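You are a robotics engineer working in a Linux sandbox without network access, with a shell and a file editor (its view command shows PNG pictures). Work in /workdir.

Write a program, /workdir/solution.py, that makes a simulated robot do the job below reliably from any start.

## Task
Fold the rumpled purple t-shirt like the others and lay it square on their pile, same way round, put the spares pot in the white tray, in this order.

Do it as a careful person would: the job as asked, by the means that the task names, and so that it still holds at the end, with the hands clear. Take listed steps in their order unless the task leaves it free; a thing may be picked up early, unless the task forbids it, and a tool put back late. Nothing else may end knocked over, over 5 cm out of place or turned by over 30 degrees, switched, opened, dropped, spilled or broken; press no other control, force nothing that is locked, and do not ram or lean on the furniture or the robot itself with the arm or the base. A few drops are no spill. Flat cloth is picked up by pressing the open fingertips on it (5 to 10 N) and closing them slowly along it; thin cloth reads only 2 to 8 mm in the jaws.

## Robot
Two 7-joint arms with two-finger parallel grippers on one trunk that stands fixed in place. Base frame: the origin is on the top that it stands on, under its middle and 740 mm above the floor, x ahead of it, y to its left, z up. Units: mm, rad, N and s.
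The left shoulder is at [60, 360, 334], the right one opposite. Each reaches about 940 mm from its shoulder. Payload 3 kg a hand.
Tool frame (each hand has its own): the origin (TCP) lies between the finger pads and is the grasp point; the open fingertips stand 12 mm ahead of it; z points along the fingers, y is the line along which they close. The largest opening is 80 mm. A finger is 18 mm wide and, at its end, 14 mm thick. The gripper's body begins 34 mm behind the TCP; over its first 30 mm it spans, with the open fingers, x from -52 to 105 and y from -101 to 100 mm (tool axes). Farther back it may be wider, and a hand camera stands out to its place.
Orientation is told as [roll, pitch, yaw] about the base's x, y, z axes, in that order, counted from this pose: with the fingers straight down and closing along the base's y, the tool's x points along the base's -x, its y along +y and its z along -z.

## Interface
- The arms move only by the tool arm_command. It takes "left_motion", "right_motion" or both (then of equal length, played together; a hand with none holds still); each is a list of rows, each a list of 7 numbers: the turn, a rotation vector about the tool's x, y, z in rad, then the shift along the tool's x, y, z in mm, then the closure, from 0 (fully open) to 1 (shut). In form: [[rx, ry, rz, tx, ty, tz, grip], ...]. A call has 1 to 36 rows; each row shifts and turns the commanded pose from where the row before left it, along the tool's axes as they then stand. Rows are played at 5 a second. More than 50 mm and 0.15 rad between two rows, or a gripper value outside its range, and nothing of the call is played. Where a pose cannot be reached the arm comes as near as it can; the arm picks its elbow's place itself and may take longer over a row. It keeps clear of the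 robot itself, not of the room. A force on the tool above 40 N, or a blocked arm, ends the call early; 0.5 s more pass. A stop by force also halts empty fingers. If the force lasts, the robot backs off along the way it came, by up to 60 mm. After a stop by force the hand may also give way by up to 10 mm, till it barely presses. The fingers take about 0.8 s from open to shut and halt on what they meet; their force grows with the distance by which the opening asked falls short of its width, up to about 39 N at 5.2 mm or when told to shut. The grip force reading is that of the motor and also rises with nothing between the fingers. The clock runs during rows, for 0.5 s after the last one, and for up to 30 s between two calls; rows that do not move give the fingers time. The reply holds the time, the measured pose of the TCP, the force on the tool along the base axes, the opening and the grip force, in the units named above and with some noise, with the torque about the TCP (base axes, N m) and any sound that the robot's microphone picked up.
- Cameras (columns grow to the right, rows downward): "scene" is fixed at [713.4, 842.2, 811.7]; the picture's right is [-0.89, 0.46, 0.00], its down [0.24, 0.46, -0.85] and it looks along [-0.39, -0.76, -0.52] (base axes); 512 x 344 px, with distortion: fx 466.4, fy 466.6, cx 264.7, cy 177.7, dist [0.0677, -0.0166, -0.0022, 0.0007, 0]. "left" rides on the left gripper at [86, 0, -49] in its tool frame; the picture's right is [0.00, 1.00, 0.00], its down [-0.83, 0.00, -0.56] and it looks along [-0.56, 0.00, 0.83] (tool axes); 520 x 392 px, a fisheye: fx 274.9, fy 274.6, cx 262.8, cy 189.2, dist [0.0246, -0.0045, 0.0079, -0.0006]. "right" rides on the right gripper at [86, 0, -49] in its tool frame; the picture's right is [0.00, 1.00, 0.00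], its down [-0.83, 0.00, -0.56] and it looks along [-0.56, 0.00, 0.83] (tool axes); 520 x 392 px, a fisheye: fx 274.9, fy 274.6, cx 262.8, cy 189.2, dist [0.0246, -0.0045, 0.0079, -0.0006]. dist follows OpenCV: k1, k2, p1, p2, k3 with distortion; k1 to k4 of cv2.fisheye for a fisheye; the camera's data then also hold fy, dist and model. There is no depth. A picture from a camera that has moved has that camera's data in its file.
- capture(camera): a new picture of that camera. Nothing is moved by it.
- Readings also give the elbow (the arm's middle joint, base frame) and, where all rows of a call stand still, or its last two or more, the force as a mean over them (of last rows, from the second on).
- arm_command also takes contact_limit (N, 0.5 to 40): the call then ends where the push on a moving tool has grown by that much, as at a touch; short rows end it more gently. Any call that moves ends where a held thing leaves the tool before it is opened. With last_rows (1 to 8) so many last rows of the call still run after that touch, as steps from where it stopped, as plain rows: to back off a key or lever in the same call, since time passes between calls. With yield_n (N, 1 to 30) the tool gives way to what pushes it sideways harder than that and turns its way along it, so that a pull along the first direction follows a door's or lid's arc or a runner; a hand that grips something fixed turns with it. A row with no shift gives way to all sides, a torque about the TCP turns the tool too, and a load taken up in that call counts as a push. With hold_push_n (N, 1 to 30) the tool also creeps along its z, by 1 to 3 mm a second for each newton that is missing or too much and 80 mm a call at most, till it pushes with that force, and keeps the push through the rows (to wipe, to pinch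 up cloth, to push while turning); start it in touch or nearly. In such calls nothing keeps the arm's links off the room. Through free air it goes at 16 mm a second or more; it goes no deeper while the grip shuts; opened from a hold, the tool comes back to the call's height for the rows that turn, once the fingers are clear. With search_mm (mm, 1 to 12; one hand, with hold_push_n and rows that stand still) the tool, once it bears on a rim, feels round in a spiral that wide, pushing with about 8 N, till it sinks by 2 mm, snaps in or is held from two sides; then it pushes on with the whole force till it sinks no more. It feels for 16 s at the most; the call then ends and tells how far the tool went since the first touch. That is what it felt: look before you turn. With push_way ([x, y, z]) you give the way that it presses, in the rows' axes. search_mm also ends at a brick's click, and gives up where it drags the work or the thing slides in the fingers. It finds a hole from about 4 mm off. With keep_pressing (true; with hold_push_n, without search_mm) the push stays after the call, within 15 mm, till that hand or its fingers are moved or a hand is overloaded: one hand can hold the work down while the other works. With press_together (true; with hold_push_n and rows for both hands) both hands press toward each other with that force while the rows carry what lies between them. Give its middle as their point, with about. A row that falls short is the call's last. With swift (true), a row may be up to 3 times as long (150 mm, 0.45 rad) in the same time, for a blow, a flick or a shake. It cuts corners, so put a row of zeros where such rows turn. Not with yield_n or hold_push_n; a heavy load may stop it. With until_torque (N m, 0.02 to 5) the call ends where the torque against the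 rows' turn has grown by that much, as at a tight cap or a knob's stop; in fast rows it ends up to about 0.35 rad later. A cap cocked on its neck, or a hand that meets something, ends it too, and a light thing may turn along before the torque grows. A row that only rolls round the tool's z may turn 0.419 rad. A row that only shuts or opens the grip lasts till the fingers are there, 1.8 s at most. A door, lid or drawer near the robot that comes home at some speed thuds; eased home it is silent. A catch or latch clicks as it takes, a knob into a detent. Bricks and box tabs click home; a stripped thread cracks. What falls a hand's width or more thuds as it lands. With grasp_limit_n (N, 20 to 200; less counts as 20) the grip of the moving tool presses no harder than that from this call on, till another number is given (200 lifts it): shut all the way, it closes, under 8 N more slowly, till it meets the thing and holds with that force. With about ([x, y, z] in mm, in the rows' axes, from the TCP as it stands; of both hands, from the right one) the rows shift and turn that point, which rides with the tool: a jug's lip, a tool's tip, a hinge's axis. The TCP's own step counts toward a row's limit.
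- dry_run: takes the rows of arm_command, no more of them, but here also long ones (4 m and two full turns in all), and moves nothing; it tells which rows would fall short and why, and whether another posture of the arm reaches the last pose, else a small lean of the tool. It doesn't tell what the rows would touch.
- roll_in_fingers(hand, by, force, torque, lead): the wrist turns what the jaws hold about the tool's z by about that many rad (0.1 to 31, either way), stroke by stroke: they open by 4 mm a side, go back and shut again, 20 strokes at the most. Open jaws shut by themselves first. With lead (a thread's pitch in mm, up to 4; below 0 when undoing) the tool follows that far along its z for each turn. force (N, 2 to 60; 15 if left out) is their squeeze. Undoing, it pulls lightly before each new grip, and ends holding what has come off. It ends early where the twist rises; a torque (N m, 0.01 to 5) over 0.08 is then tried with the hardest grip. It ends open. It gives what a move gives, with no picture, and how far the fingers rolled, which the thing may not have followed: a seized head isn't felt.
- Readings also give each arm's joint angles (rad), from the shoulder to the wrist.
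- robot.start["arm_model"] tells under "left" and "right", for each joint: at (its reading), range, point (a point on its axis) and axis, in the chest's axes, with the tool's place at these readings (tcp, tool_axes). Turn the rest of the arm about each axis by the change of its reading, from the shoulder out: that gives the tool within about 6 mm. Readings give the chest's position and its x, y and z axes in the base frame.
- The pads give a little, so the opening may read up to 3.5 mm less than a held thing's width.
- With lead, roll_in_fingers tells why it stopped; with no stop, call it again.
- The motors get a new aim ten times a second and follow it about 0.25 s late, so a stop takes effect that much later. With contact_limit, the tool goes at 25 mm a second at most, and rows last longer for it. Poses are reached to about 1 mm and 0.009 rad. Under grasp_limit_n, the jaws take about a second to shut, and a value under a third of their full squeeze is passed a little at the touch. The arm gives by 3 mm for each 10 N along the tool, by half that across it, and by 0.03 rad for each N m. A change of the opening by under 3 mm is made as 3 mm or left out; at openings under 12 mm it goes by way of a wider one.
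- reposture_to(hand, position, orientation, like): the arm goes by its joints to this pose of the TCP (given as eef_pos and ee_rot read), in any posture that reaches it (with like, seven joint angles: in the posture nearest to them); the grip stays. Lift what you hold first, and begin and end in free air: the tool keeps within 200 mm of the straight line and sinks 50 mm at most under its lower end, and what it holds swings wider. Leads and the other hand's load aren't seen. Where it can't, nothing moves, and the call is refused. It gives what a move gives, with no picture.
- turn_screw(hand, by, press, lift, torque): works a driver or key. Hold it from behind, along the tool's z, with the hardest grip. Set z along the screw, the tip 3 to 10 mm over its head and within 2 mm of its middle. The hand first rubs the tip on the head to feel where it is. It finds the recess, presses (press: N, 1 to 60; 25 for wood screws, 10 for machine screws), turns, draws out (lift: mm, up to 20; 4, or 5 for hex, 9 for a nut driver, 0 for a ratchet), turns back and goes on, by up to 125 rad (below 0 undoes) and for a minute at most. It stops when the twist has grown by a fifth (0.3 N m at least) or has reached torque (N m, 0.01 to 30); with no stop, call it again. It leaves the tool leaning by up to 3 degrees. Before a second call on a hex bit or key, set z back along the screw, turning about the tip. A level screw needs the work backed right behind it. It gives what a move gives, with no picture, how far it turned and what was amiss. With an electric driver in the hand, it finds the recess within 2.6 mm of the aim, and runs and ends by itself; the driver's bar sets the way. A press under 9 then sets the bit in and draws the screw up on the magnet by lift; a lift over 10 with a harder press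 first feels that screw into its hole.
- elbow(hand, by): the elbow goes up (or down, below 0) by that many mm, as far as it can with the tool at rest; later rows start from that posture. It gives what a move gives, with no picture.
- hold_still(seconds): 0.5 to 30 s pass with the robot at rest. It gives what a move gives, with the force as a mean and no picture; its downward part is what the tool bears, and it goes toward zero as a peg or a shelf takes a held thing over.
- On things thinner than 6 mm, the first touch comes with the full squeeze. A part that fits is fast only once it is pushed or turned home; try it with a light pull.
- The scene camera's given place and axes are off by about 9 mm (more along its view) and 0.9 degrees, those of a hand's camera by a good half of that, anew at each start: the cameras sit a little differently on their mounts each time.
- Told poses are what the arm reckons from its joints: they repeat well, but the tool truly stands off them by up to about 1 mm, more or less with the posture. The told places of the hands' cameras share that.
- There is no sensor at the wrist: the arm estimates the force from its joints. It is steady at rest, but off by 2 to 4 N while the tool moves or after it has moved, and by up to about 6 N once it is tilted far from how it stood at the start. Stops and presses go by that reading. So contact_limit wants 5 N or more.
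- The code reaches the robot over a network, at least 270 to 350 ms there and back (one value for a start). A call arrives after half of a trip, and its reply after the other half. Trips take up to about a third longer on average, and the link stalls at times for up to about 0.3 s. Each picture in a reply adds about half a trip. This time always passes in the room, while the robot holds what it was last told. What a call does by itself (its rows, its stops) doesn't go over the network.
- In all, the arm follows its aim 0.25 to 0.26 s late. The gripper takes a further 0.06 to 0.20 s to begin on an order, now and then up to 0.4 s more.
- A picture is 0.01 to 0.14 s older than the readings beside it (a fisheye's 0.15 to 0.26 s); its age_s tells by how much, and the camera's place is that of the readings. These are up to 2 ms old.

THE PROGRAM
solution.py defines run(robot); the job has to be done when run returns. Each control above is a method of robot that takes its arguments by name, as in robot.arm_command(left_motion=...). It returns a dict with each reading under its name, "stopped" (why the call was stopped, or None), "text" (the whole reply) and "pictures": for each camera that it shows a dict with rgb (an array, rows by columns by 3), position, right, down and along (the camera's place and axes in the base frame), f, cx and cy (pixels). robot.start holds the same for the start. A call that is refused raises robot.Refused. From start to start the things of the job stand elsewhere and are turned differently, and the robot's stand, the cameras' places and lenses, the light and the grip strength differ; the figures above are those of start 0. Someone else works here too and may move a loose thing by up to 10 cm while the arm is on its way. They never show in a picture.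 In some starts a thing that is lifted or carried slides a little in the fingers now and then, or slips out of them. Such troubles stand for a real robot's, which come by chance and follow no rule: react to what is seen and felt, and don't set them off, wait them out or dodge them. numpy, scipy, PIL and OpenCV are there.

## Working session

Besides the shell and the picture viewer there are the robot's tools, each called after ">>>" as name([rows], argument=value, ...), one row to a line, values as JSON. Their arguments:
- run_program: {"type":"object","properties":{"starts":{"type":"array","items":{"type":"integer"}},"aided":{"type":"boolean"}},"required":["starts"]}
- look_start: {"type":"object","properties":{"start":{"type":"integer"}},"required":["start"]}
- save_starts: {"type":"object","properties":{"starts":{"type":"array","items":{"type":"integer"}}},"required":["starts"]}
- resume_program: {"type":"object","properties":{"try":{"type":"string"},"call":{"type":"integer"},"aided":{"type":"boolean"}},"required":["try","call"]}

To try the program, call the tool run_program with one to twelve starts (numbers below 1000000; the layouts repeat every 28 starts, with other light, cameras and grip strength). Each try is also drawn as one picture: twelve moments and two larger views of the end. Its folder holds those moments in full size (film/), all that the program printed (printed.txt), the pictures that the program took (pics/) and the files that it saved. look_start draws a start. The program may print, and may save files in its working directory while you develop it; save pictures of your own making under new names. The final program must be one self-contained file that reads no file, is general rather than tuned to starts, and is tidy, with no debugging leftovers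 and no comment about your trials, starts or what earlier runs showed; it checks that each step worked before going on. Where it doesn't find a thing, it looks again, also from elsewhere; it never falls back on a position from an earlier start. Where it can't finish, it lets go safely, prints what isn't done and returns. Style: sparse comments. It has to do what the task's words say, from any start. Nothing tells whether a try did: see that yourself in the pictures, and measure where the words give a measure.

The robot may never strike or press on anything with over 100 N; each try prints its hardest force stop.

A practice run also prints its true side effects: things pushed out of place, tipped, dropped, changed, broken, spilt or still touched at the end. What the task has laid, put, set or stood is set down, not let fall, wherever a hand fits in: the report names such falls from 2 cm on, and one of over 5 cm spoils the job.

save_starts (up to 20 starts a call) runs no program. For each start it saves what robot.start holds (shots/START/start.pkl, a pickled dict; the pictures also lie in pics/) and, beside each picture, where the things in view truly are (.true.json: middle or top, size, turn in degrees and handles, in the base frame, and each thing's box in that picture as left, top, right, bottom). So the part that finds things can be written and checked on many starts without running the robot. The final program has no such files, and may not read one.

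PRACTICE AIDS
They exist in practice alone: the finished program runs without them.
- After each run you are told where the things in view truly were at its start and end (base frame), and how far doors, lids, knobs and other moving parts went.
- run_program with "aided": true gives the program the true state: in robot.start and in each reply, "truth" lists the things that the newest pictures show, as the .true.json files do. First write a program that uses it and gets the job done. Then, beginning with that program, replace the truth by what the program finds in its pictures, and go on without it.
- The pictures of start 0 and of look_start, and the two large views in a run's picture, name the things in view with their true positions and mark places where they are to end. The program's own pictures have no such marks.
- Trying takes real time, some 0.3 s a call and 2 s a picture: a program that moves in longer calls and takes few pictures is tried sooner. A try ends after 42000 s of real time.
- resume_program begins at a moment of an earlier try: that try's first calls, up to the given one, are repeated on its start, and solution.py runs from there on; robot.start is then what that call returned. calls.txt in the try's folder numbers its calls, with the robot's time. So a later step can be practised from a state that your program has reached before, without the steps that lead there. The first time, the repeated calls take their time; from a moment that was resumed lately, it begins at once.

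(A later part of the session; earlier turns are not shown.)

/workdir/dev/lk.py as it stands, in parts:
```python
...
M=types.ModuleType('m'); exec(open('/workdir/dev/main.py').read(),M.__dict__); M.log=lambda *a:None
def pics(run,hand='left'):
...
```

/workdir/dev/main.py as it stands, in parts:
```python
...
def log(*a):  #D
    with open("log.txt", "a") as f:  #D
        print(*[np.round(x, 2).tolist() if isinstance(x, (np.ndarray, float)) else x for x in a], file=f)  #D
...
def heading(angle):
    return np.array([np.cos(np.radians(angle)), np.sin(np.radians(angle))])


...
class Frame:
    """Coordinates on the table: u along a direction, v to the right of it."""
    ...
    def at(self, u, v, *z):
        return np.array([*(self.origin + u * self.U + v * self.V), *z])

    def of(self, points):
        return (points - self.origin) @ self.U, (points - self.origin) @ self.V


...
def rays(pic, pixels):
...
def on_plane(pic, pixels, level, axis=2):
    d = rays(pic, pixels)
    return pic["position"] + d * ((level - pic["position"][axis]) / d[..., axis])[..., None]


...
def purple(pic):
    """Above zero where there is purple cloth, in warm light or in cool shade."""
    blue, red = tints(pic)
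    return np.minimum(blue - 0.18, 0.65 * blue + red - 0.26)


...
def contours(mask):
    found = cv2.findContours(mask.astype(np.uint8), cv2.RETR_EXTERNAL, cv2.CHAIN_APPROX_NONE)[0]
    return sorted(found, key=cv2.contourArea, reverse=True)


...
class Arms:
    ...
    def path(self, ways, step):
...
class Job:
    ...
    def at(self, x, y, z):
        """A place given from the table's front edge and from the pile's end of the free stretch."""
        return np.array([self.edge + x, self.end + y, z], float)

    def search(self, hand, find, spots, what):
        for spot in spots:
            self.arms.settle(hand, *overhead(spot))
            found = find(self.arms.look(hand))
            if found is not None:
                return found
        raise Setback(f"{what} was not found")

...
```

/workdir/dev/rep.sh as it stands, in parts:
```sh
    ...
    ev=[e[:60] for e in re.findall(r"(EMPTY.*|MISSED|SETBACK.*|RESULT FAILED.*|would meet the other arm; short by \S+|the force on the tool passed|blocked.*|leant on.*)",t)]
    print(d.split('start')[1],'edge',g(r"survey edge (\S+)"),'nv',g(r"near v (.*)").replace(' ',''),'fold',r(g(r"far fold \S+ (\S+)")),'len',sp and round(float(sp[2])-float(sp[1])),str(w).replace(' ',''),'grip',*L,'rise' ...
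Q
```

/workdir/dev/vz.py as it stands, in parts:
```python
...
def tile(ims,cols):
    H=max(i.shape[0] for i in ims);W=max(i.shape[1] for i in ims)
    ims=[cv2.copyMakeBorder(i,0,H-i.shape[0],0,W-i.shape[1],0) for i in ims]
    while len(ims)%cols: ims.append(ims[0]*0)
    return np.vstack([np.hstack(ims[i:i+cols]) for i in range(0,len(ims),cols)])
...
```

View /tmp/m.png

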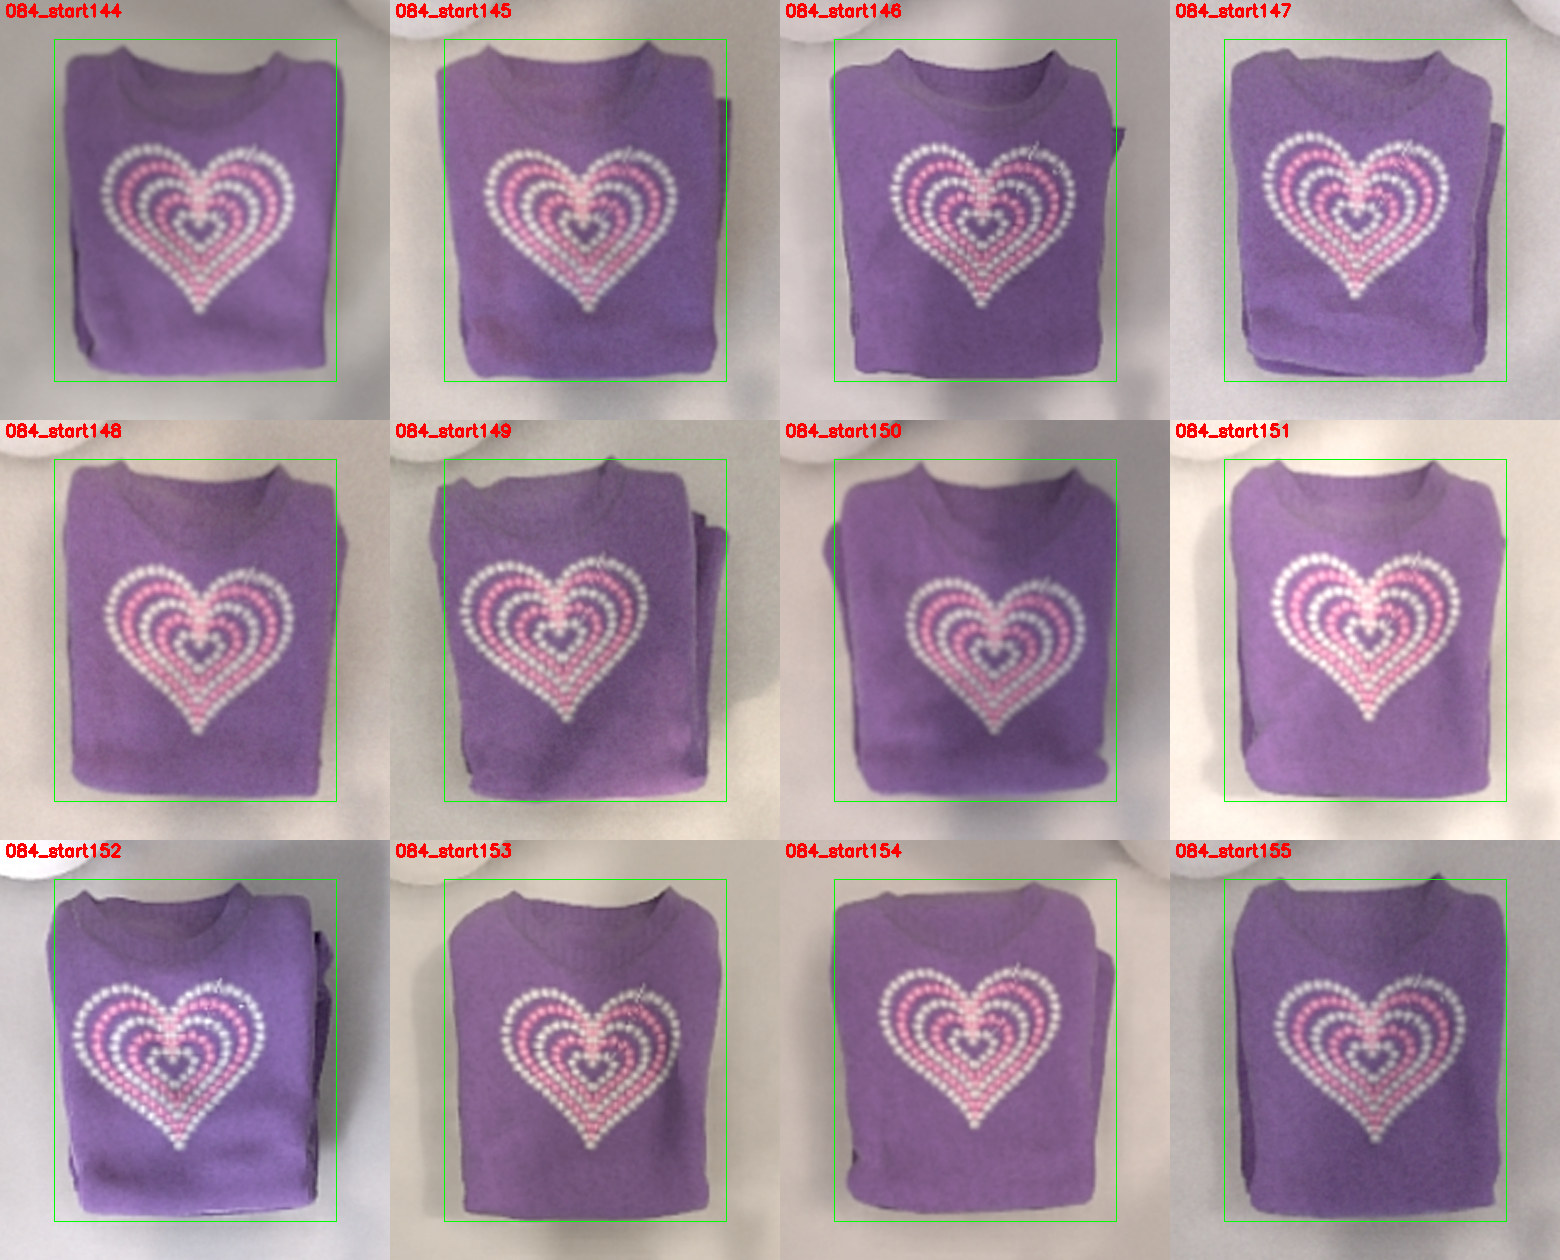

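```bash
cd /workdir/dev; for n in 149 152 150 144; do echo == $n; grep -h "shirt neck\|^far fold\|^strip\|^hem grips\|^packet\|^hang lead\|^final\|DRAW" /workdir/runs/084_start$n/log.txt | cut -c1-230; done; cat st3.py; cat top.py; ls /workdir/runs/084_start149 /workdir/runs/084_start149/pics
```

```text
== 149
shirt neck [383.88, 362.86] hem [479.0, -71.0] diag 444.17 axis 83.56 near v [-90, -94, -92, -86, -82, -92, -95]
far fold 59.76 73.0 release -105.63 -67.76
strip [335.75, -1.52] 85.66 hem -45.86 -60.18 top 366.77 sides [(-79, 79), (-81, 81), (-79, 83), (-71, 87), (-65, 85), (-85, 85), (-75, 85)]
hem grips {'right': np.float64(-59.489089715411), 'left': np.float64(70.510910284589)} {'left': np.float64(-37.37710565518836), 'right': np.float64(-38.86479757746579)}
packet [356.06, 144.41] length 233.72 extent -0.0 214.59 sides [(-82, 82), (-82, 81), (-87, 78), (-96, 77), (-88, 75), (-87, 72)]
hang lead -0.44 rise -0.74 corner 93.49 short -4.49 spread 58
final [274.24, 483.41] [1.0, 0.04] 228.83 200.28 from [280.56, 483.57] heart 17.83
== 152
shirt neck [383.87, 375.42] hem [483.0, -59.0] diag 445.58 axis 84.04 near v [-91, -93, -93, -87, -82, -92, -94]
far fold 60.83 73.0 release -107.12 -65.64
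strip [347.15, -2.01] 88.26 hem -44.31 -59.68 top 378.41 sides [(-82, 82), (-84, 85), (-82, 83), (-78, 84), (-66, 87), (-90, 89), (-71, 91)]
hem grips {'right': np.float64(-63.05096500778123), 'left': np.float64(67.29881987860958)} {'left': np.float64(-34.14887602866809), 'right': np.float64(-37.31404685092233)}
packet [354.88, 163.19] length 227.06 extent 0.0 210.13 sides [(-84, 84), (-84, 83), (-86, 84), (-86, 86), (-84, 87), (-85, 87)]
hang lead 0.98 rise -0.54 corner 93.34 short -4.07 spread 58.27
final [274.94, 484.83] [1.0, 0.06] 222.27 191.74 from [279.18, 483.11] heart 16.53
== 150
shirt neck [382.94, 354.17] hem [465.0, -71.0] diag 433.02 axis 82.11 near v [-84, -86, -83, -79, -77, -89, -88]
DRAW OUT 17.81
shirt neck [382.87, 366.4] hem [481.0, -63.0] diag 440.47 axis 84.06 near v [-92, -90, -84, -80, -72, -76, -75]
far fold 61.29 88.0 release -108.16 -37.15
strip [342.79, -3.26] 82.37 hem -42.35 -60.06 top 375.26 sides [(-80, 75), (-81, 83), (-80, 86), (-79, 87), (-77, 83), (-82, 82), (-82, 81)]
hem grips {'right': np.float64(-60.640552924133715), 'left': np.float64(68.36823861474839)} {'left': np.float64(-30.538552237857893), 'right': np.float64(-35.34536013740218)}
packet [372.24, 151.91] length 231.55 extent 0.0 215.65 sides [(-83, 83), (-83, 81), (-86, 80), (-88, 75), (-91, 73), (-91, 72)]
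hang lead 0.53 rise 0.0 corner 89.85 short -0.85 spread 58
final [275.13, 480.67] [1.0, -0.02] 222.61 198.19 from [280.64, 483.98] heart -18.18
== 144
shirt neck [389.91, 63.57] hem [480.0, -376.0] diag 448.71 axis 82.77 near v [-89, -94, -93, -87, -86, -92, -95]
far fold 60.88 73.0 release -105.93 -66.97
strip [334.0, -301.53] 83.03 hem -51.46 -60.06 top 371.71 sides [(-79, 78), (-81, 81), (-80, 86), (-75, 86), (-74, 85), (-86, 86), (-82, 87)]
hem grips {'left': np.float64(-58.193413945129365), 'right': np.float64(70.40735821994977)} {'left': np.float64(-43.59143917920178), 'right': np.float64(-37.871813744144156)}
packet [361.67, -146.95] length 228.92 extent -0.08 214.56 sides [(-83, 83), (-83, 82), (-88, 82), (-95, 81), (-92, 82), (-85, 77)]
hang lead -2.67 rise 0.0 corner 91.72 short -2.72 spread 58
final [277.18, 188.08] [1.0, -0.04] 220.31 187.9 from [278.64, 185.02] heart 1.03
import sys; sys.path.insert(0,'/workdir/dev')
from lk import *
rows=[]
for run in sys.argv[1:]:
    g=pics(run); t=open('/workdir/runs/'+run+'/log.txt').read(); end=float(re.search(r"survey edge.* end (\S+)",t)[1]); row=[]
    for step,k in (('fold_far_side',0),('fold_in_half',0),('lay_on_pile',1)):
        p=g(step,k); im=M.from_above(p,p['rgb'],6)[60+130:60+520,860+int(end)-480:860+int(end)+30][:,:,::-1]
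        m=(M.from_above(p,M.purple(p),6)>0)[60+130:60+520,860+int(end)-480:860+int(end)+30]
        lo,hi=np.percentile(im[m].mean(1),[1,99]); im=np.clip((im-lo*0.7)/(hi*1.15-lo*0.7)*255,0,255).astype(np.uint8).copy()
        cv2.putText(im,run+' '+step,(5,16),0,0.5,(0,0,255),1); row.append(im)
    rows.append(np.hstack(row))
cv2.imwrite('/tmp/m.png',np.vstack(rows))
"""top.py try... : the last left picture over the pile, from above at two px a mm, with the pile's outline."""
import sys,glob,re,types,json,numpy as np,cv2
sys.path.insert(0,'/workdir/dev'); import vz
M=types.ModuleType('m'); exec(open('/workdir/dev/main.py').read(),M.__dict__); M.log=lambda *a:None
ims=[]
for d in [x for a in sys.argv[1:] for x in sorted(glob.glob('/workdir/runs/'+(a if 'start' in a else a+'_start*')))]:
    if 'STEP check_pile' not in open(d+'/log.txt').read(): continue
    t=open(d+'/log.txt').read(); m=np.array(eval(re.search(r"mount (.*)",t)[1])['left']); py=185 if float(re.search(r"side (\S+)",t)[1])<200 else 485
    p=vz.load(sorted(glob.glob(d+'/pics/*_left.png'))[-1]); p={k:(np.array(v) if isinstance(v,list) else v) for k,v in p.items()}
    im=vz.ortho(M.remounted(p,m),56,135,415,py-130,py+130,1.5,grid=False); im=np.clip((im/255.)**0.7*255,0,255).astype(np.uint8)
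    s=im.shape[1]/260; cv2.rectangle(im,(int((130-94)*s),int((275-114-135)*s)),(int((130+94)*s),int((275+114-135)*s)),(0,255,0),1)
    cv2.putText(im,d.split('/')[-1],(5,16),0,0.55,(0,0,255),2); ims.append(im)
cv2.imwrite('/tmp/m.png',vz.tile(ims,min(4,len(ims))))
/workdir/runs/084_start149:
calls.txt
film
film.png
log.txt
pics
printed.txt
solution.py

/workdir/runs/084_start149/pics:
000_left.json
000_left.png
000_right.json
000_right.png
000_scene.json
000_scene.png
002_left.json
002_left.png
003_right.json
003_right.png
006_left.json
006_left.png
007_right.json
007_right.png
009_left.json
009_left.png
010_right.json
010_right.png
013_left.json
013_left.png
014_right.json
014_right.png
017_left.json
017_left.png
022_left.json
022_left.png
025_left.json
025_left.png
032_right.json
032_right.png
034_right.json
034_right.png
043_left.json
043_left.png
058_left.json
058_left.png
062_left.json
062_left.png
064_left.json
064_left.png
067_left.json
067_left.png
079_left.json
079_left.png
095_left.json
095_left.png
098_left.json
098_left.png
105_left.json
105_left.png
114_left.json
114_left.png
117_right.json
117_right.png
119_right.json
119_right.png
121_right.json
121_right.png
125_right.json
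125_right.png
128_right.json
128_right.png
136_right.json
136_right.png
138_right.json
138_right.png
140_right.json
140_right.png
144_right.json
144_right.png
146_right.json
146_right.png
151_right.json
151_right.png
157_right.json
157_right.png
159_right.json
159_right.png
161_right.json
161_right.png
```

```bash
cd /workdir/dev; python3 st3.py 084_start149 084_start152 084_start150 084_start144
```

```text
(no output)
```

View /tmp/m.png

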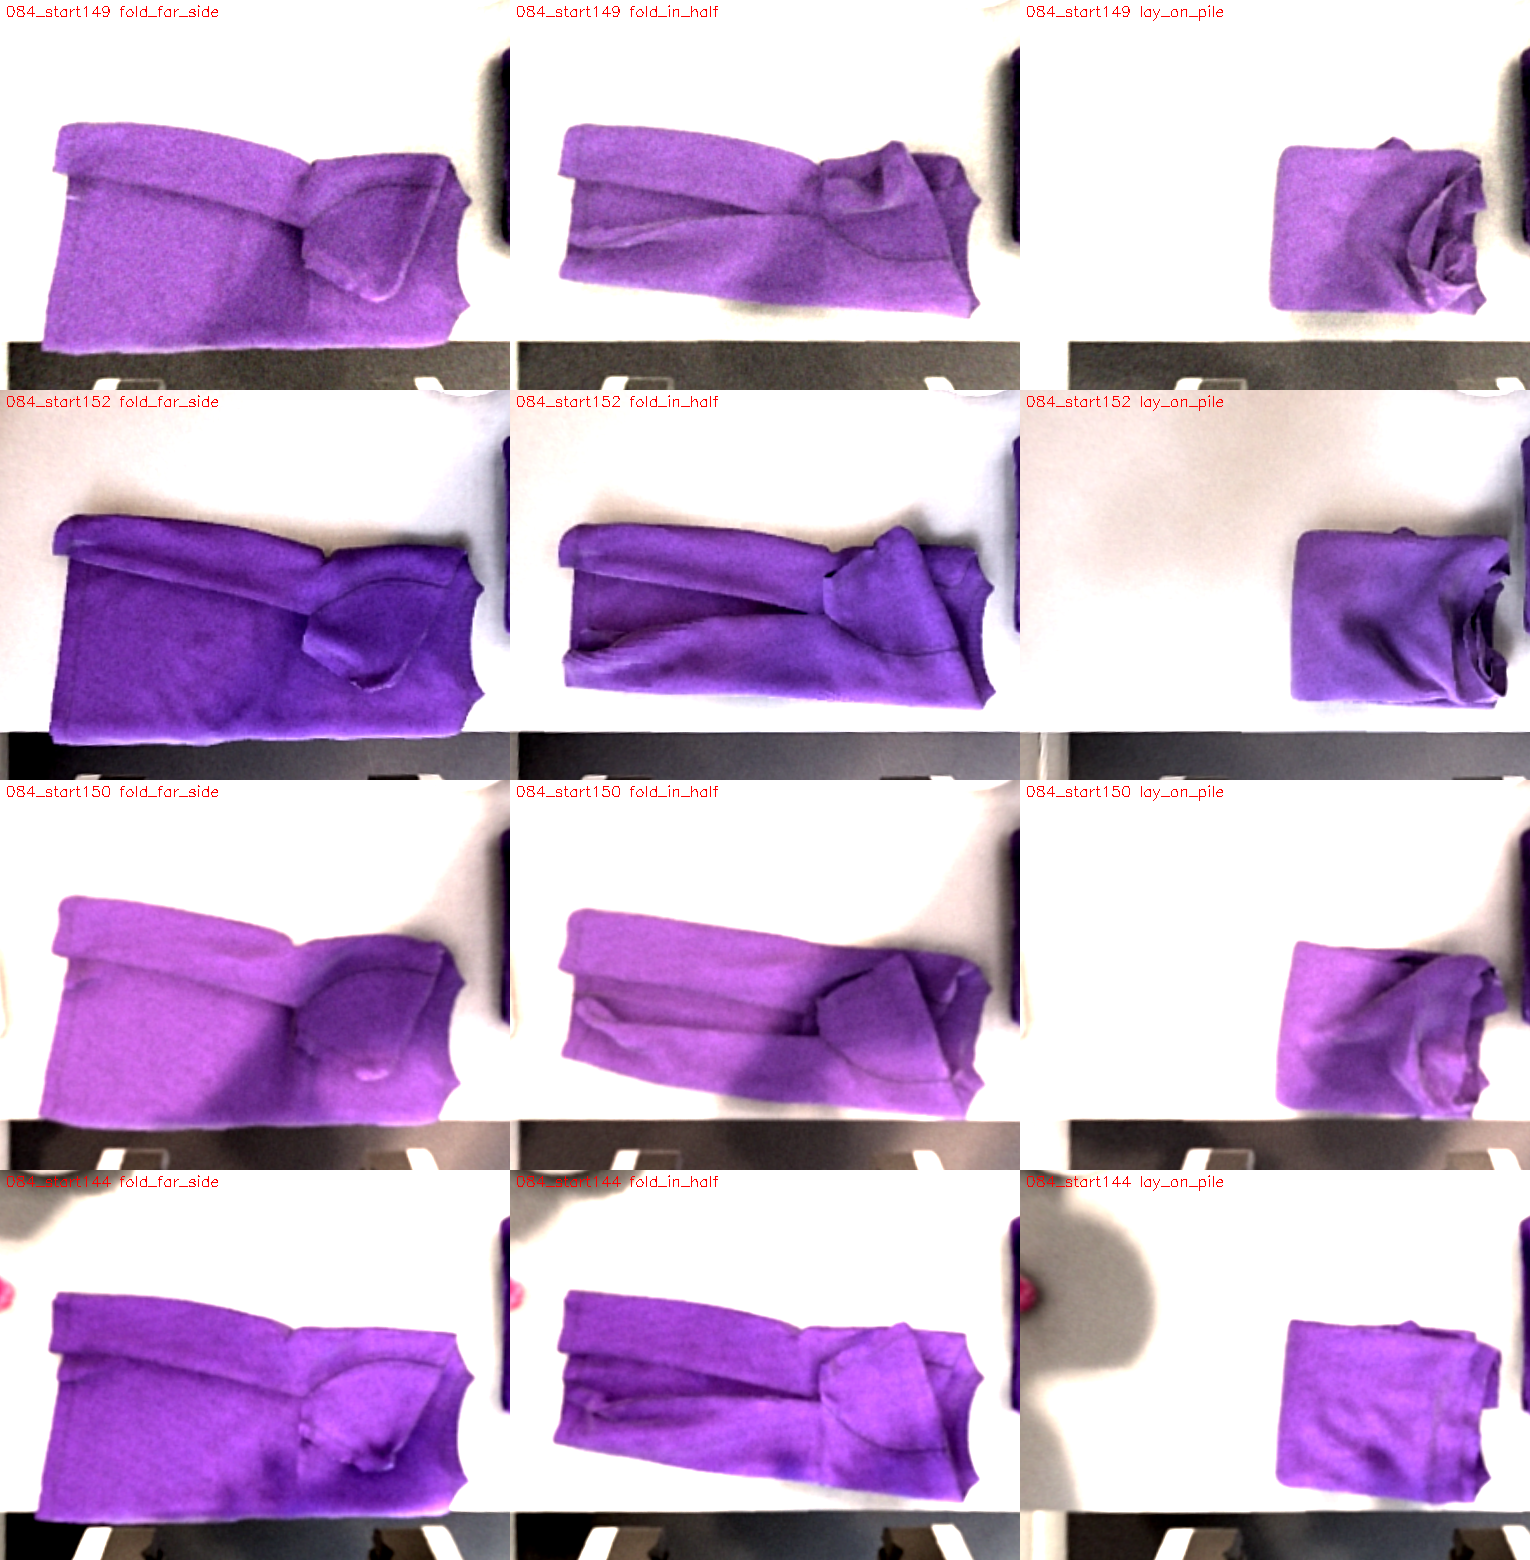

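```bash
cd /workdir/dev; cat > reg.py <<'E'
import glob,re,sys,numpy as np
rows=[]
for d in sorted(x for a in sys.argv[1:] for x in glob.glob('/workdir/runs/'+a+'_start*')):
    try: t=open(d+'/log.txt').read()
    except OSError: continue
    if '\nfinal' not in t: continue
    g=lambda p:re.findall(p,t)[-1]
    nv=eval(g(r"near v (.*)")); fold=float(g(r"far fold \S+ (\S+)")); hf=float(g(r"far fold (\S+)"))
    lead,rise,corner,short=g(r"hang lead (\S+) rise (\S+) corner (\S+) short (\S+)")
    if corner=='None': continue
    ps=eval(g(r"\npacket.* sides (.*)")); ss=eval(g(r"\nstrip.* sides (.*)"))
    B=float(g(r"side (\S+) end"))<200
    L,W,h=g(r"final \[.*?\] \[.*?\] (\S+) (\S+) from .* heart (\S+)")
    U=eval(g(r"final \[.*?\] (\[.*?\])")); ax=float(g(r"axis (\S+)")); sax=float(g(r"\nstrip \[.*?\] (\S+)"))
    rows.append((d.split('/')[-1],B,(nv[-2]+nv[-1])/2,fold,float(lead),float(rise),float(corner),float(short),sum(ps[-2])/2,sax-ax,float(L),float(W),float(h),np.degrees(U[1]),float(g(r"diag (\S+)"))))
names='B near fold lead rise corner short pmid dax L W heart rot diag'.split()
A=np.array([r[1:] for r in rows],float)
if __name__=='__main__':
    print(len(rows)); print(' '*14,*['%6s'%n for n in names])
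    for r in sorted(rows,key=lambda r:r[12]): print('%-14s'%r[0],*['%6.1f'%x for x in r[1:]])
    c=lambda n:A[:,names.index(n)]
    for tgt in ('heart','W','rot'):
        print(tgt,'mean %.1f sd %.1f'%(c(tgt).mean(),c(tgt).std()),{n:round(np.corrcoef(c(n),c(tgt))[0,1],2) for n in names if n!=tgt})
    for fs in (['B'],['near'],['B','near'],['B','near','corner'],['B','near','corner','rise'],['B','near','corner','pmid','dax','lead']):
        X=np.c_[np.ones(len(A)),*[c(n)-c(n).mean() for n in fs]]; b=np.linalg.lstsq(X,c('heart'),rcond=None)[0]; print(fs,b.round(2),'res',(c('heart')-X@b).std().round(2))
E
python3 reg.py 068 069 070 073 084
```

```text
Traceback (most recent call last):
  File "/workdir/dev/reg.py", line 13, in <module>
    L,W,h=g(r"final \[.*?\] \[.*?\] (\S+) (\S+) from .* heart (\S+)")
          ~^^^^^^^^^^^^^^^^^^^^^^^^^^^^^^^^^^^^^^^^^^^^^^^^^^^^^^^^^^
  File "/workdir/dev/reg.py", line 7, in <lambda>
    g=lambda p:re.findall(p,t)[-1]
               ~~~~~~~~~~~~~~~^^^^
IndexError: list index out of range
```

```bash
cd /workdir/dev; grep -h "^final" /workdir/runs/068_start9[67]/log.txt /workdir/runs/069*/log.txt | head -5; sed -i "s/    if '\\\\nfinal' not in t: continue/    if not re.search(r'\\\\nfinal.* heart',t): continue/" reg.py; python3 reg.py 068 069 070 073 084
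```

```text
final [274.36, 485.62] [1.0, 0.06] 228.35 179.73 from [279.97, 483.53]
final [277.66, 488.5] [1.0, -0.01] 222.25 182.28 from [280.59, 484.63]
final [272.21, 181.31] [1.0, 0.02] 222.43 190.02 from [276.73, 183.38] heart -4.35
final [277.0, 494.5] [1.0, 0.0] 222.0 191.0 from [279.57, 486.01] heart 0.84
final [275.83, 484.77] [1.0, -0.04] 222.33 184.43 from [278.87, 483.48] heart -8.05
47
                    B   near   fold   lead   rise corner  short   pmid    dax      L      W  heart    rot   diag
084_start150      0.0  -75.5   88.0    0.5    0.0   89.8   -0.8   -9.0   -1.7  222.6  198.2  -18.2   -1.1  440.5
073_start169      0.0  -81.0   86.0   -2.4   -1.9   97.7   -6.9   -6.5    1.6  226.0  192.0  -15.9   -1.1  453.8
069_start118      0.0  -85.5   80.0    4.0   -3.0   97.9   -8.9   -3.0    0.4  226.0  195.0  -14.0   -2.9  450.3
073_start162      1.0  -79.0   85.5    3.7    0.0   91.1   -2.1   -1.5    1.4  226.0  186.0  -10.2    0.0  444.4
070_start129      0.0  -86.0   79.4    1.5    0.0   87.8    1.2   -5.5    1.2  224.0  189.0  -10.0    0.0  443.6
069_start116      1.0  -72.5   83.0   -6.7    3.6   78.8   10.2   -1.0   -0.1  217.3  168.1   -8.7    0.6  433.2
069_start110      0.0  -80.0   83.0   -2.9    0.0   88.3    1.5   -6.0   -0.1  222.3  184.4   -8.1   -2.3  449.9
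073_start160      0.0  -80.5   84.7   -8.1    4.3   79.9   11.6   -8.5    0.5  219.2  194.5   -7.8    2.3  437.5
070_start127      0.0  -89.0   74.5    5.5    4.4   78.0   11.9   -5.0    2.4  226.0  206.0   -7.7    0.0  447.5
073_start170      0.0  -77.0   87.2   -4.6    0.0   88.9    0.1   -0.5   -0.2  225.0  190.0   -6.8    0.0  436.7
069_start112      0.0  -89.0   77.2    3.6    1.9   85.6    6.8    0.5    1.1  227.0  190.0   -6.0    0.0  450.1
069_start114      0.0  -85.0   76.2    0.3    2.9   84.6    8.8    0.0    0.9  221.2  191.5   -5.7   -2.3  451.6
073_start166      0.0  -86.5   78.2   -8.5   -1.6   95.2   -6.2  -10.0    1.6  223.0  187.0   -5.3    0.0  454.9
069_start108      1.0  -81.0   82.8   -2.4    0.0   88.5    0.5   -5.0   -2.9  222.4  190.0   -4.3    1.1  444.4
073_start159      1.0  -86.0   79.6   -0.1    0.0   90.5   -1.5   -2.5   -0.3  225.0  186.3   -4.2    1.1  450.8
069_start117      0.0  -87.5   77.3    0.1    1.9   84.0    6.9   -3.5    1.5  219.7  189.7   -4.0   -1.1  446.7
070_start121      0.0  -90.0   74.4   -1.8    3.3   80.8    9.6   -5.5   -0.7  222.8  192.1   -3.7    2.3  446.1
070_start123      0.0  -85.0   79.2    0.3    0.0   88.0    1.3   -8.0    0.2  223.9  187.6   -3.5    1.1  442.8
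084_start146      0.0  -83.0   81.4   -1.7    2.5   82.0    7.9   -3.0   -0.1  221.0  197.0   -3.5    0.0  444.3
069_start113      0.0  -84.5   80.9   -2.8    3.6   79.6   10.3   -0.5    1.0  229.4  190.9   -3.4    0.6  448.3
084_start153      0.0  -83.0   83.4   -2.1    5.3   77.8   13.6   -5.0   -0.7  221.6  182.0   -3.2    1.1  440.6
069_start119      1.0  -86.0   77.9   -4.0    0.1   87.0    3.2  -15.0   -1.5  222.0  182.0   -2.6    0.0  446.7
070_start122      0.0  -91.5   73.0   -2.4    4.7   76.7   12.3    3.5    1.6  222.7  191.0   -2.1   -0.6  443.3
070_start130      0.0  -90.0   73.0    0.6    3.8   80.1   10.6   -3.0    0.4  223.9  188.7   -0.7   -3.4  447.6
070_start124      0.0  -91.5   73.0   -1.0    5.9   74.2   14.8   -1.0    0.5  227.0  195.0   -0.4    0.0  444.3
073_start161      0.0  -89.5   76.2   -7.7    0.0   88.9    2.3   -3.5   -0.4  219.7  189.5   -0.4    1.1  449.5
070_start126      1.0  -92.0   73.5   -3.0    2.2   81.6    7.4   -6.5    2.0  227.0  187.0   -0.3    0.0  444.4
084_start155      0.0  -91.5   73.0   -3.4    0.8   85.3    4.5   -7.5    1.5  228.2  184.6    0.2    1.7  447.0
073_start168      0.0  -88.5   74.0   -0.2    3.8   78.5   10.5    2.5    1.2  224.5  183.2    0.4    0.6  447.4
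084_start151      0.0  -88.5   75.4    3.1    7.5   70.9   18.1   -1.0    2.4  226.3  184.3    0.4   -0.6  442.7
069_start109      0.0  -93.0   73.0   13.4   -0.5   93.1   -4.1  -10.0    3.5  222.0  191.0    0.8    0.0  445.5
069_start111      0.0  -88.5   76.0    3.1    0.0   93.1    0.8   -6.5   -0.1  222.0  199.0    0.9    0.0  457.3
073_start164      1.0  -92.0   73.7   -7.3    4.0   78.1   10.9   -5.5   -1.4  220.6  189.6    0.9   -1.1  451.8
073_start163      0.0  -91.0   73.0   -4.6    4.9   80.6   12.8   -5.5   -0.2  220.5  192.5    0.9   -4.0  451.8
084_start144      1.0  -93.5   73.0   -2.7    0.0   91.7   -2.7   -5.0    0.3  220.3  187.9    1.0   -2.3  448.7
069_start115      0.0  -89.0   74.2   -1.6    4.4   78.1   11.8   -4.5    2.6  226.6  185.2    1.1   -0.6  448.0
084_start148      0.0  -89.0   75.1    0.6    5.0   79.4   13.1   -3.5    1.0  223.3  191.3    1.3   -2.3  446.5
084_start154      1.0  -79.5   85.0   -2.1    3.3   79.6    9.7  -14.5   -3.7  219.1  190.7    2.8    2.9  436.8
070_start143      0.0  -89.0   75.1   -2.5    0.0   89.1   -0.1   -9.0    1.0  219.8  193.7    2.9    1.7  436.8
084_start145      0.0  -89.0   74.5   -3.3    0.0   88.6    3.0   -3.0   -0.0  225.3  197.5    3.4    1.7  450.4
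070_start128      0.0  -95.0   73.0   -1.9    0.0   87.4    2.1   -5.0   -0.3  227.3  193.3    5.8    1.1  461.5
070_start120      0.0  -87.5   75.9    0.5    0.0   88.0    1.0   -9.0    0.5  222.1  188.5    6.5    1.7  440.1
084_start147      1.0  -93.0   73.0    4.2    8.0   70.0   19.0   -1.5    1.2  218.7  184.2    6.8   -0.6  442.1
070_start125      0.0  -91.5   73.0    2.2    6.5   73.1   15.9   -5.5    0.9  223.7  191.3    6.9    2.9  445.4
073_start165      0.0  -86.5   77.1   -3.1    1.5   84.3    6.0  -12.0    0.3  223.6  192.3   10.2    2.9  449.2
084_start152      0.0  -93.0   73.0    1.0   -0.5   93.3   -4.1    1.5    4.2  222.3  191.7   16.5    3.4  445.6
084_start149      0.0  -93.5   73.0   -0.4   -0.7   93.5   -4.5   -6.5    2.1  228.8  200.3   17.8    2.3  444.2
heart mean -1.6 sd 7.0 {'B': np.float64(-0.02), 'near': np.float64(-0.65), 'fold': np.float64(-0.66), 'lead': np.float64(0.04), 'rise': np.float64(0.17), 'corner': np.float64(-0.17), 'short': np.float64(0.15), 'pmid': np.float64(-0.05), 'dax': np.float64(0.23), 'L': np.float64(0.01), 'W': np.float64(0.09), 'rot': np.float64(0.45), 'diag': np.float64(0.04)}
W mean 190.1 sd 5.9 {'B': np.float64(-0.43), 'near': np.float64(-0.26), 'fold': np.float64(-0.13), 'lead': np.float64(0.24), 'rise': np.float64(-0.16), 'corner': np.float64(0.22), 'short': np.float64(-0.17), 'pmid': np.float64(-0.1), 'dax': np.float64(0.05), 'L': np.float64(0.24), 'heart': np.float64(0.09), 'rot': np.float64(0.05), 'diag': np.float64(0.27)}
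rot mean 0.2 sd 1.7 {'B': np.float64(0.0), 'near': np.float64(-0.01), 'fold': np.float64(0.02), 'lead': np.float64(-0.11), 'rise': np.float64(-0.08), 'corner': np.float64(0.0), 'short': np.float64(-0.06), 'pmid': np.float64(-0.23), 'dax': np.float64(-0.02), 'L': np.float64(0.05), 'W': np.float64(0.05), 'heart': np.float64(0.45), 'diag': np.float64(-0.29)}
['B'] [-1.56 -0.41] res 6.99
['near'] [-1.56 -0.89] res 5.29
['B', 'near'] [-1.56  1.38 -0.91] res 5.26
['B', 'near', 'corner'] [-1.56  1.26 -0.89 -0.08] res 5.24
['B', 'near', 'corner', 'rise'] [-1.56  1.18 -0.9  -0.21 -0.37] res 5.23
['B', 'near', 'corner', 'pmid', 'dax', 'lead'] [-1.56  1.12 -0.9  -0.11 -0.25  0.36 -0.21] res 5.1
```

```bash
cd /workdir/dev; cat lk.py; cat hangview.py | head -30; python3 - <<'E'
import sys; sys.path.insert(0,'/workdir/dev')
from lk import *
ims=[]
for run in ['084_start149','084_start152','073_start165','084_start144','084_start151','084_start147','073_start169','069_start118','084_start150']:
    g=pics(run); p=g('lay_on_pile',2); t=open('/workdir/runs/'+run+'/log.txt').read()
    im=np.asarray(p['rgb'])[:,:,::-1].astype(float); m=M.purple(p)>0
    lo,hi=np.percentile(im[m].mean(1),[1,99]); im=np.clip((im-lo*0.5)/(hi*1.25-lo*0.5)*255,0,255).astype(np.uint8).copy()
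    cv2.putText(im,run+' c=%s h=%s'%(re.search(r"corner (\S+) short",t)[1],re.search(r"final.* heart (\S+)",t)[1]),(5,16),0,0.55,(0,0,255),2); ims.append(im)
cv2.imwrite('/tmp/m.png',vz.tile(ims,3))
E
```

```text
"""lk.py run_start step k [hand] : the k-th picture of a step with its purple mask."""
import sys,glob,re,types,numpy as np,cv2
sys.path.insert(0,'/workdir/dev'); import vz
M=types.ModuleType('m'); exec(open('/workdir/dev/main.py').read(),M.__dict__); M.log=lambda *a:None
def pics(run,hand='left'):
    d='/workdir/runs/'+run; t=open(d+'/log.txt').read(); m=np.array(eval(re.search(r"mount (.*)",t)[1])[hand])
    F=[f for f in sorted(glob.glob(d+'/pics/*_%s.png'%hand)) if '/000_' not in f]; step=None; k=0; P={}
    for l in t.split('\n'):
        if l.startswith('STEP'): step=l[5:].split()[0]
        if 'look '+hand in l: P.setdefault(step,[]).append(F[k]); k+=1
    def get(step,k):
        p=vz.load(P[step][k]); return M.remounted({k:(np.array(v) if isinstance(v,list) else v) for k,v in p.items()},m)
    return get
def marked(p,name=''):
    im=p['rgb'][:,:,::-1].copy(); cv2.drawContours(im,M.contours(M.purple(p)>0)[:5],-1,(0,255,0),1); cv2.putText(im,name,(5,16),0,0.55,(0,0,255),2); return im
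if __name__=='__main__':
    ims=[]
    for a in sys.argv[1:]:
        run,step,k,*h=a.split(':'); ims.append(marked(pics(run,*h)(step,int(k)),a))
    cv2.imwrite('/tmp/m.png',vz.tile(ims,min(3,len(ims))))
from vz import *
import glob,re,sys
ims=[]
for d in sys.argv[1:]:
    tr=[eval(l.split('neck')[0])+[eval(l.split('neck')[1].split('open')[0])] for l in open(f'{d}/log.txt') if ' neck ' in l]
    fs=[f for f in sorted(glob.glob(f'{d}/pics/*left.png')) if '000_' not in f]
    for f,t in zip(fs,tr):
        p=load(f); im=cv2.resize(p['rgb'][:,:,::-1],None,fx=2,fy=2,interpolation=cv2.INTER_CUBIC)
        for i,u in enumerate(project(p,t)): cv2.circle(im,tuple((u*2).astype(int)),4,[(0,0,255),(0,255,255),(0,255,0),(255,255,0),(255,255,255)][i],-1)
        ims.append(im[::-1,::-1][:,360:680].copy())
cv2.imwrite('/tmp/a.png',tile(ims,6))
```

View /tmp/m.png

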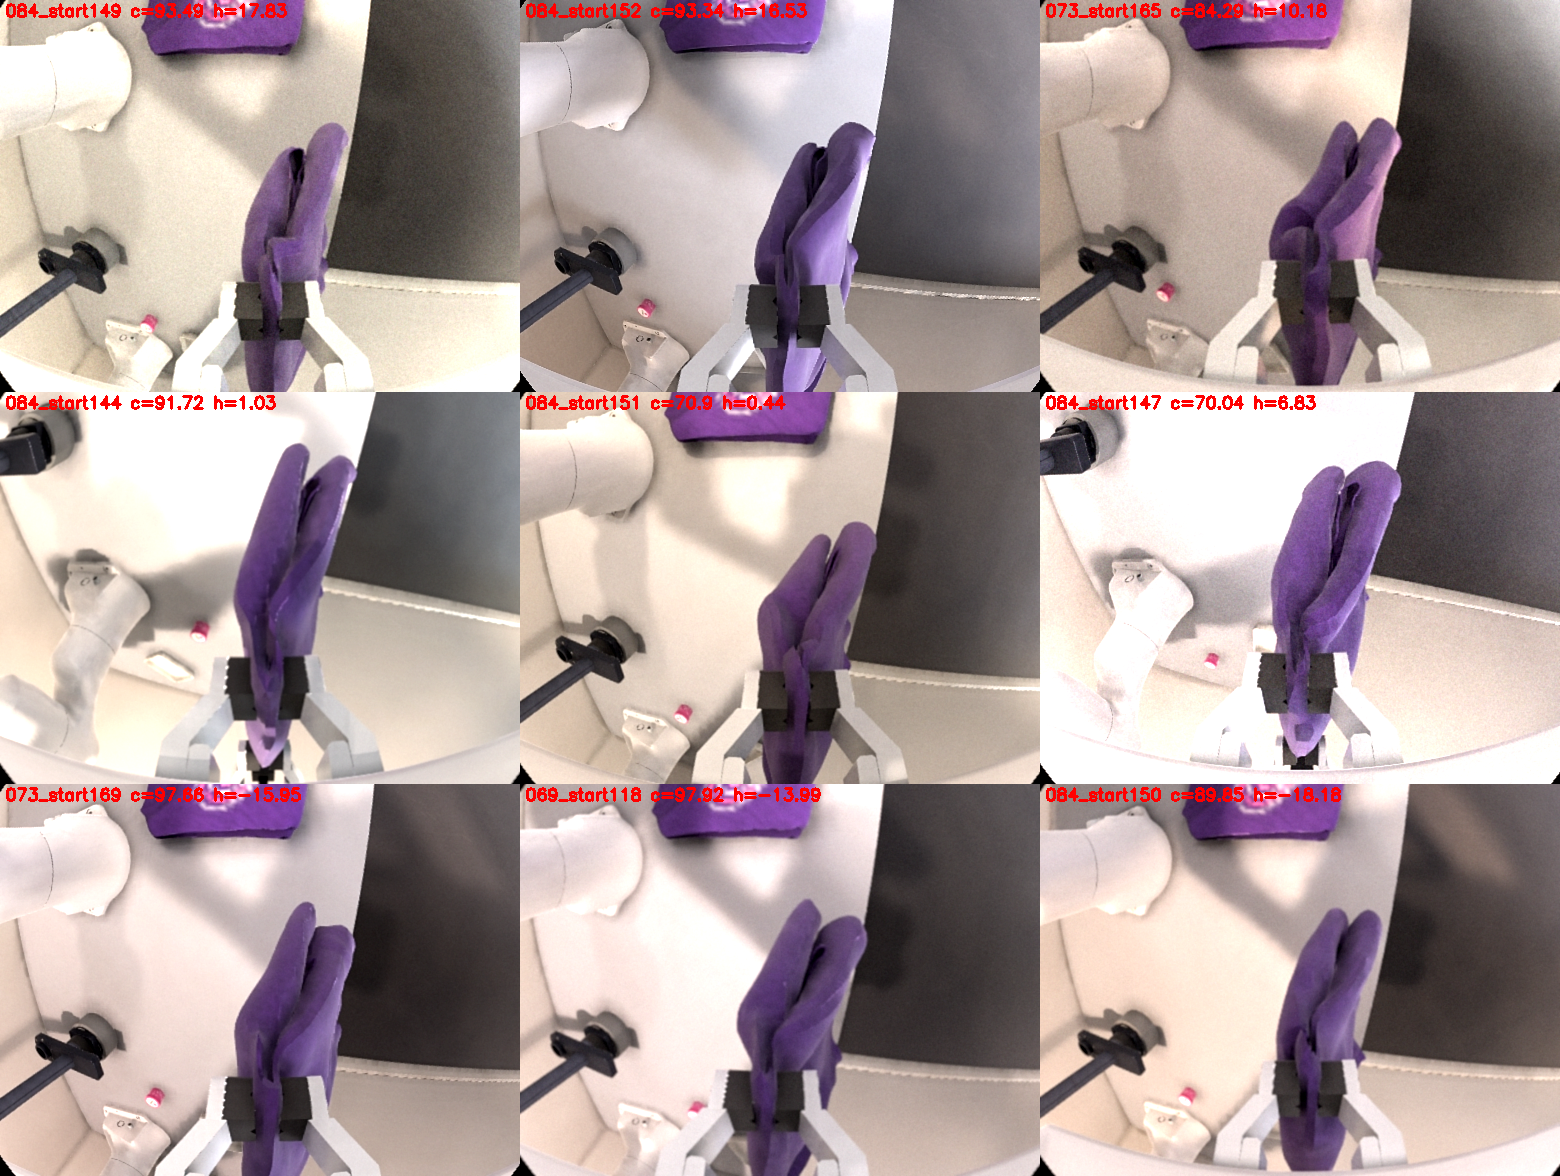

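```bash
cd /workdir/dev; cat > hc.py <<'E'
"""hc.py RUN... : outlines of the hanging packet in its frame, with the corner picked."""
import sys; sys.path.insert(0,'/workdir/dev')
from lk import *
import pickle
def load(runs):
    out=[]
    for d in sorted(x for a in runs for x in glob.glob('/workdir/runs/'+a+'_start*')):
        run=d.split('/')[-1]
        try: t=open(d+'/log.txt').read()
        except OSError: continue
        if 'hang lead' not in t or 'None' in re.findall(r"hang lead.*",t)[-1]: continue
        try: p=pics(run)('lay_on_pile',-1)
        except Exception as e: print(run,e); continue
        o,U=map(eval,re.search(r"survey edge \S+ pile (\[.*?\]) (\[.*?\])",t).groups()); pile=M.Frame(o,U)
        f=M.Frame(pile.at(122,255),M.heading(5)); L=float(re.findall(r"\npacket.* length (\S+)",t)[-1]); z=M.PILE_TOP+L+35-190
        h=re.search(r"\nfinal.* heart (\S+)",t)
        out.append(dict(run=run,pic=p,f=f,z=z,c=float(re.findall(r"corner (\S+) short",t)[-1]),rise=float(re.findall(r"rise (\S+)",t)[-1]),h=float(h[1]) if h else np.nan))
    return out
def outline(r):
    o=np.concatenate(M.contours(M.purple(r['pic'])>0)[:4])[:,0].astype(float)
    o=M.on_plane(r['pic'],o[M.rays(r['pic'],o)[:,2]<-0.5],r['z'])[:,:2]; u,v=r['f'].of(o); k=(np.abs(u)<80)&(v<-30)&(v>-150)
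    return u[k],v[k]
if __name__=='__main__':
    ims=[]
    for r in load(sys.argv[1:]):
        u,v=outline(r); im=np.full((170,200,3),255,np.uint8); P=lambda a,b:(int(80+a*1.8),int((b+120)*1.8))
        for a,b in zip(u,v): cv2.circle(im,P(a,b),1,(120,0,120),-1)
        for k,col in ((0.6,(0,0,255)),(1.0,(0,200,0)),(1.5,(255,0,0))):
            i=np.argmax(-v-k*u); cv2.circle(im,P(u[i],v[i]),int(9-k*4),col,1)
        cv2.putText(im,'%s c%.0f h%.0f'%(r['run'].replace('start',''),r['c'],r['h']),(2,12),0,0.45,(0,0,0),1); ims.append(im)
    cv2.imwrite('/tmp/m.png',vz.tile(ims,8))
E
python3 hc.py 068 069 070 073 084
```

```text
(no output)
```

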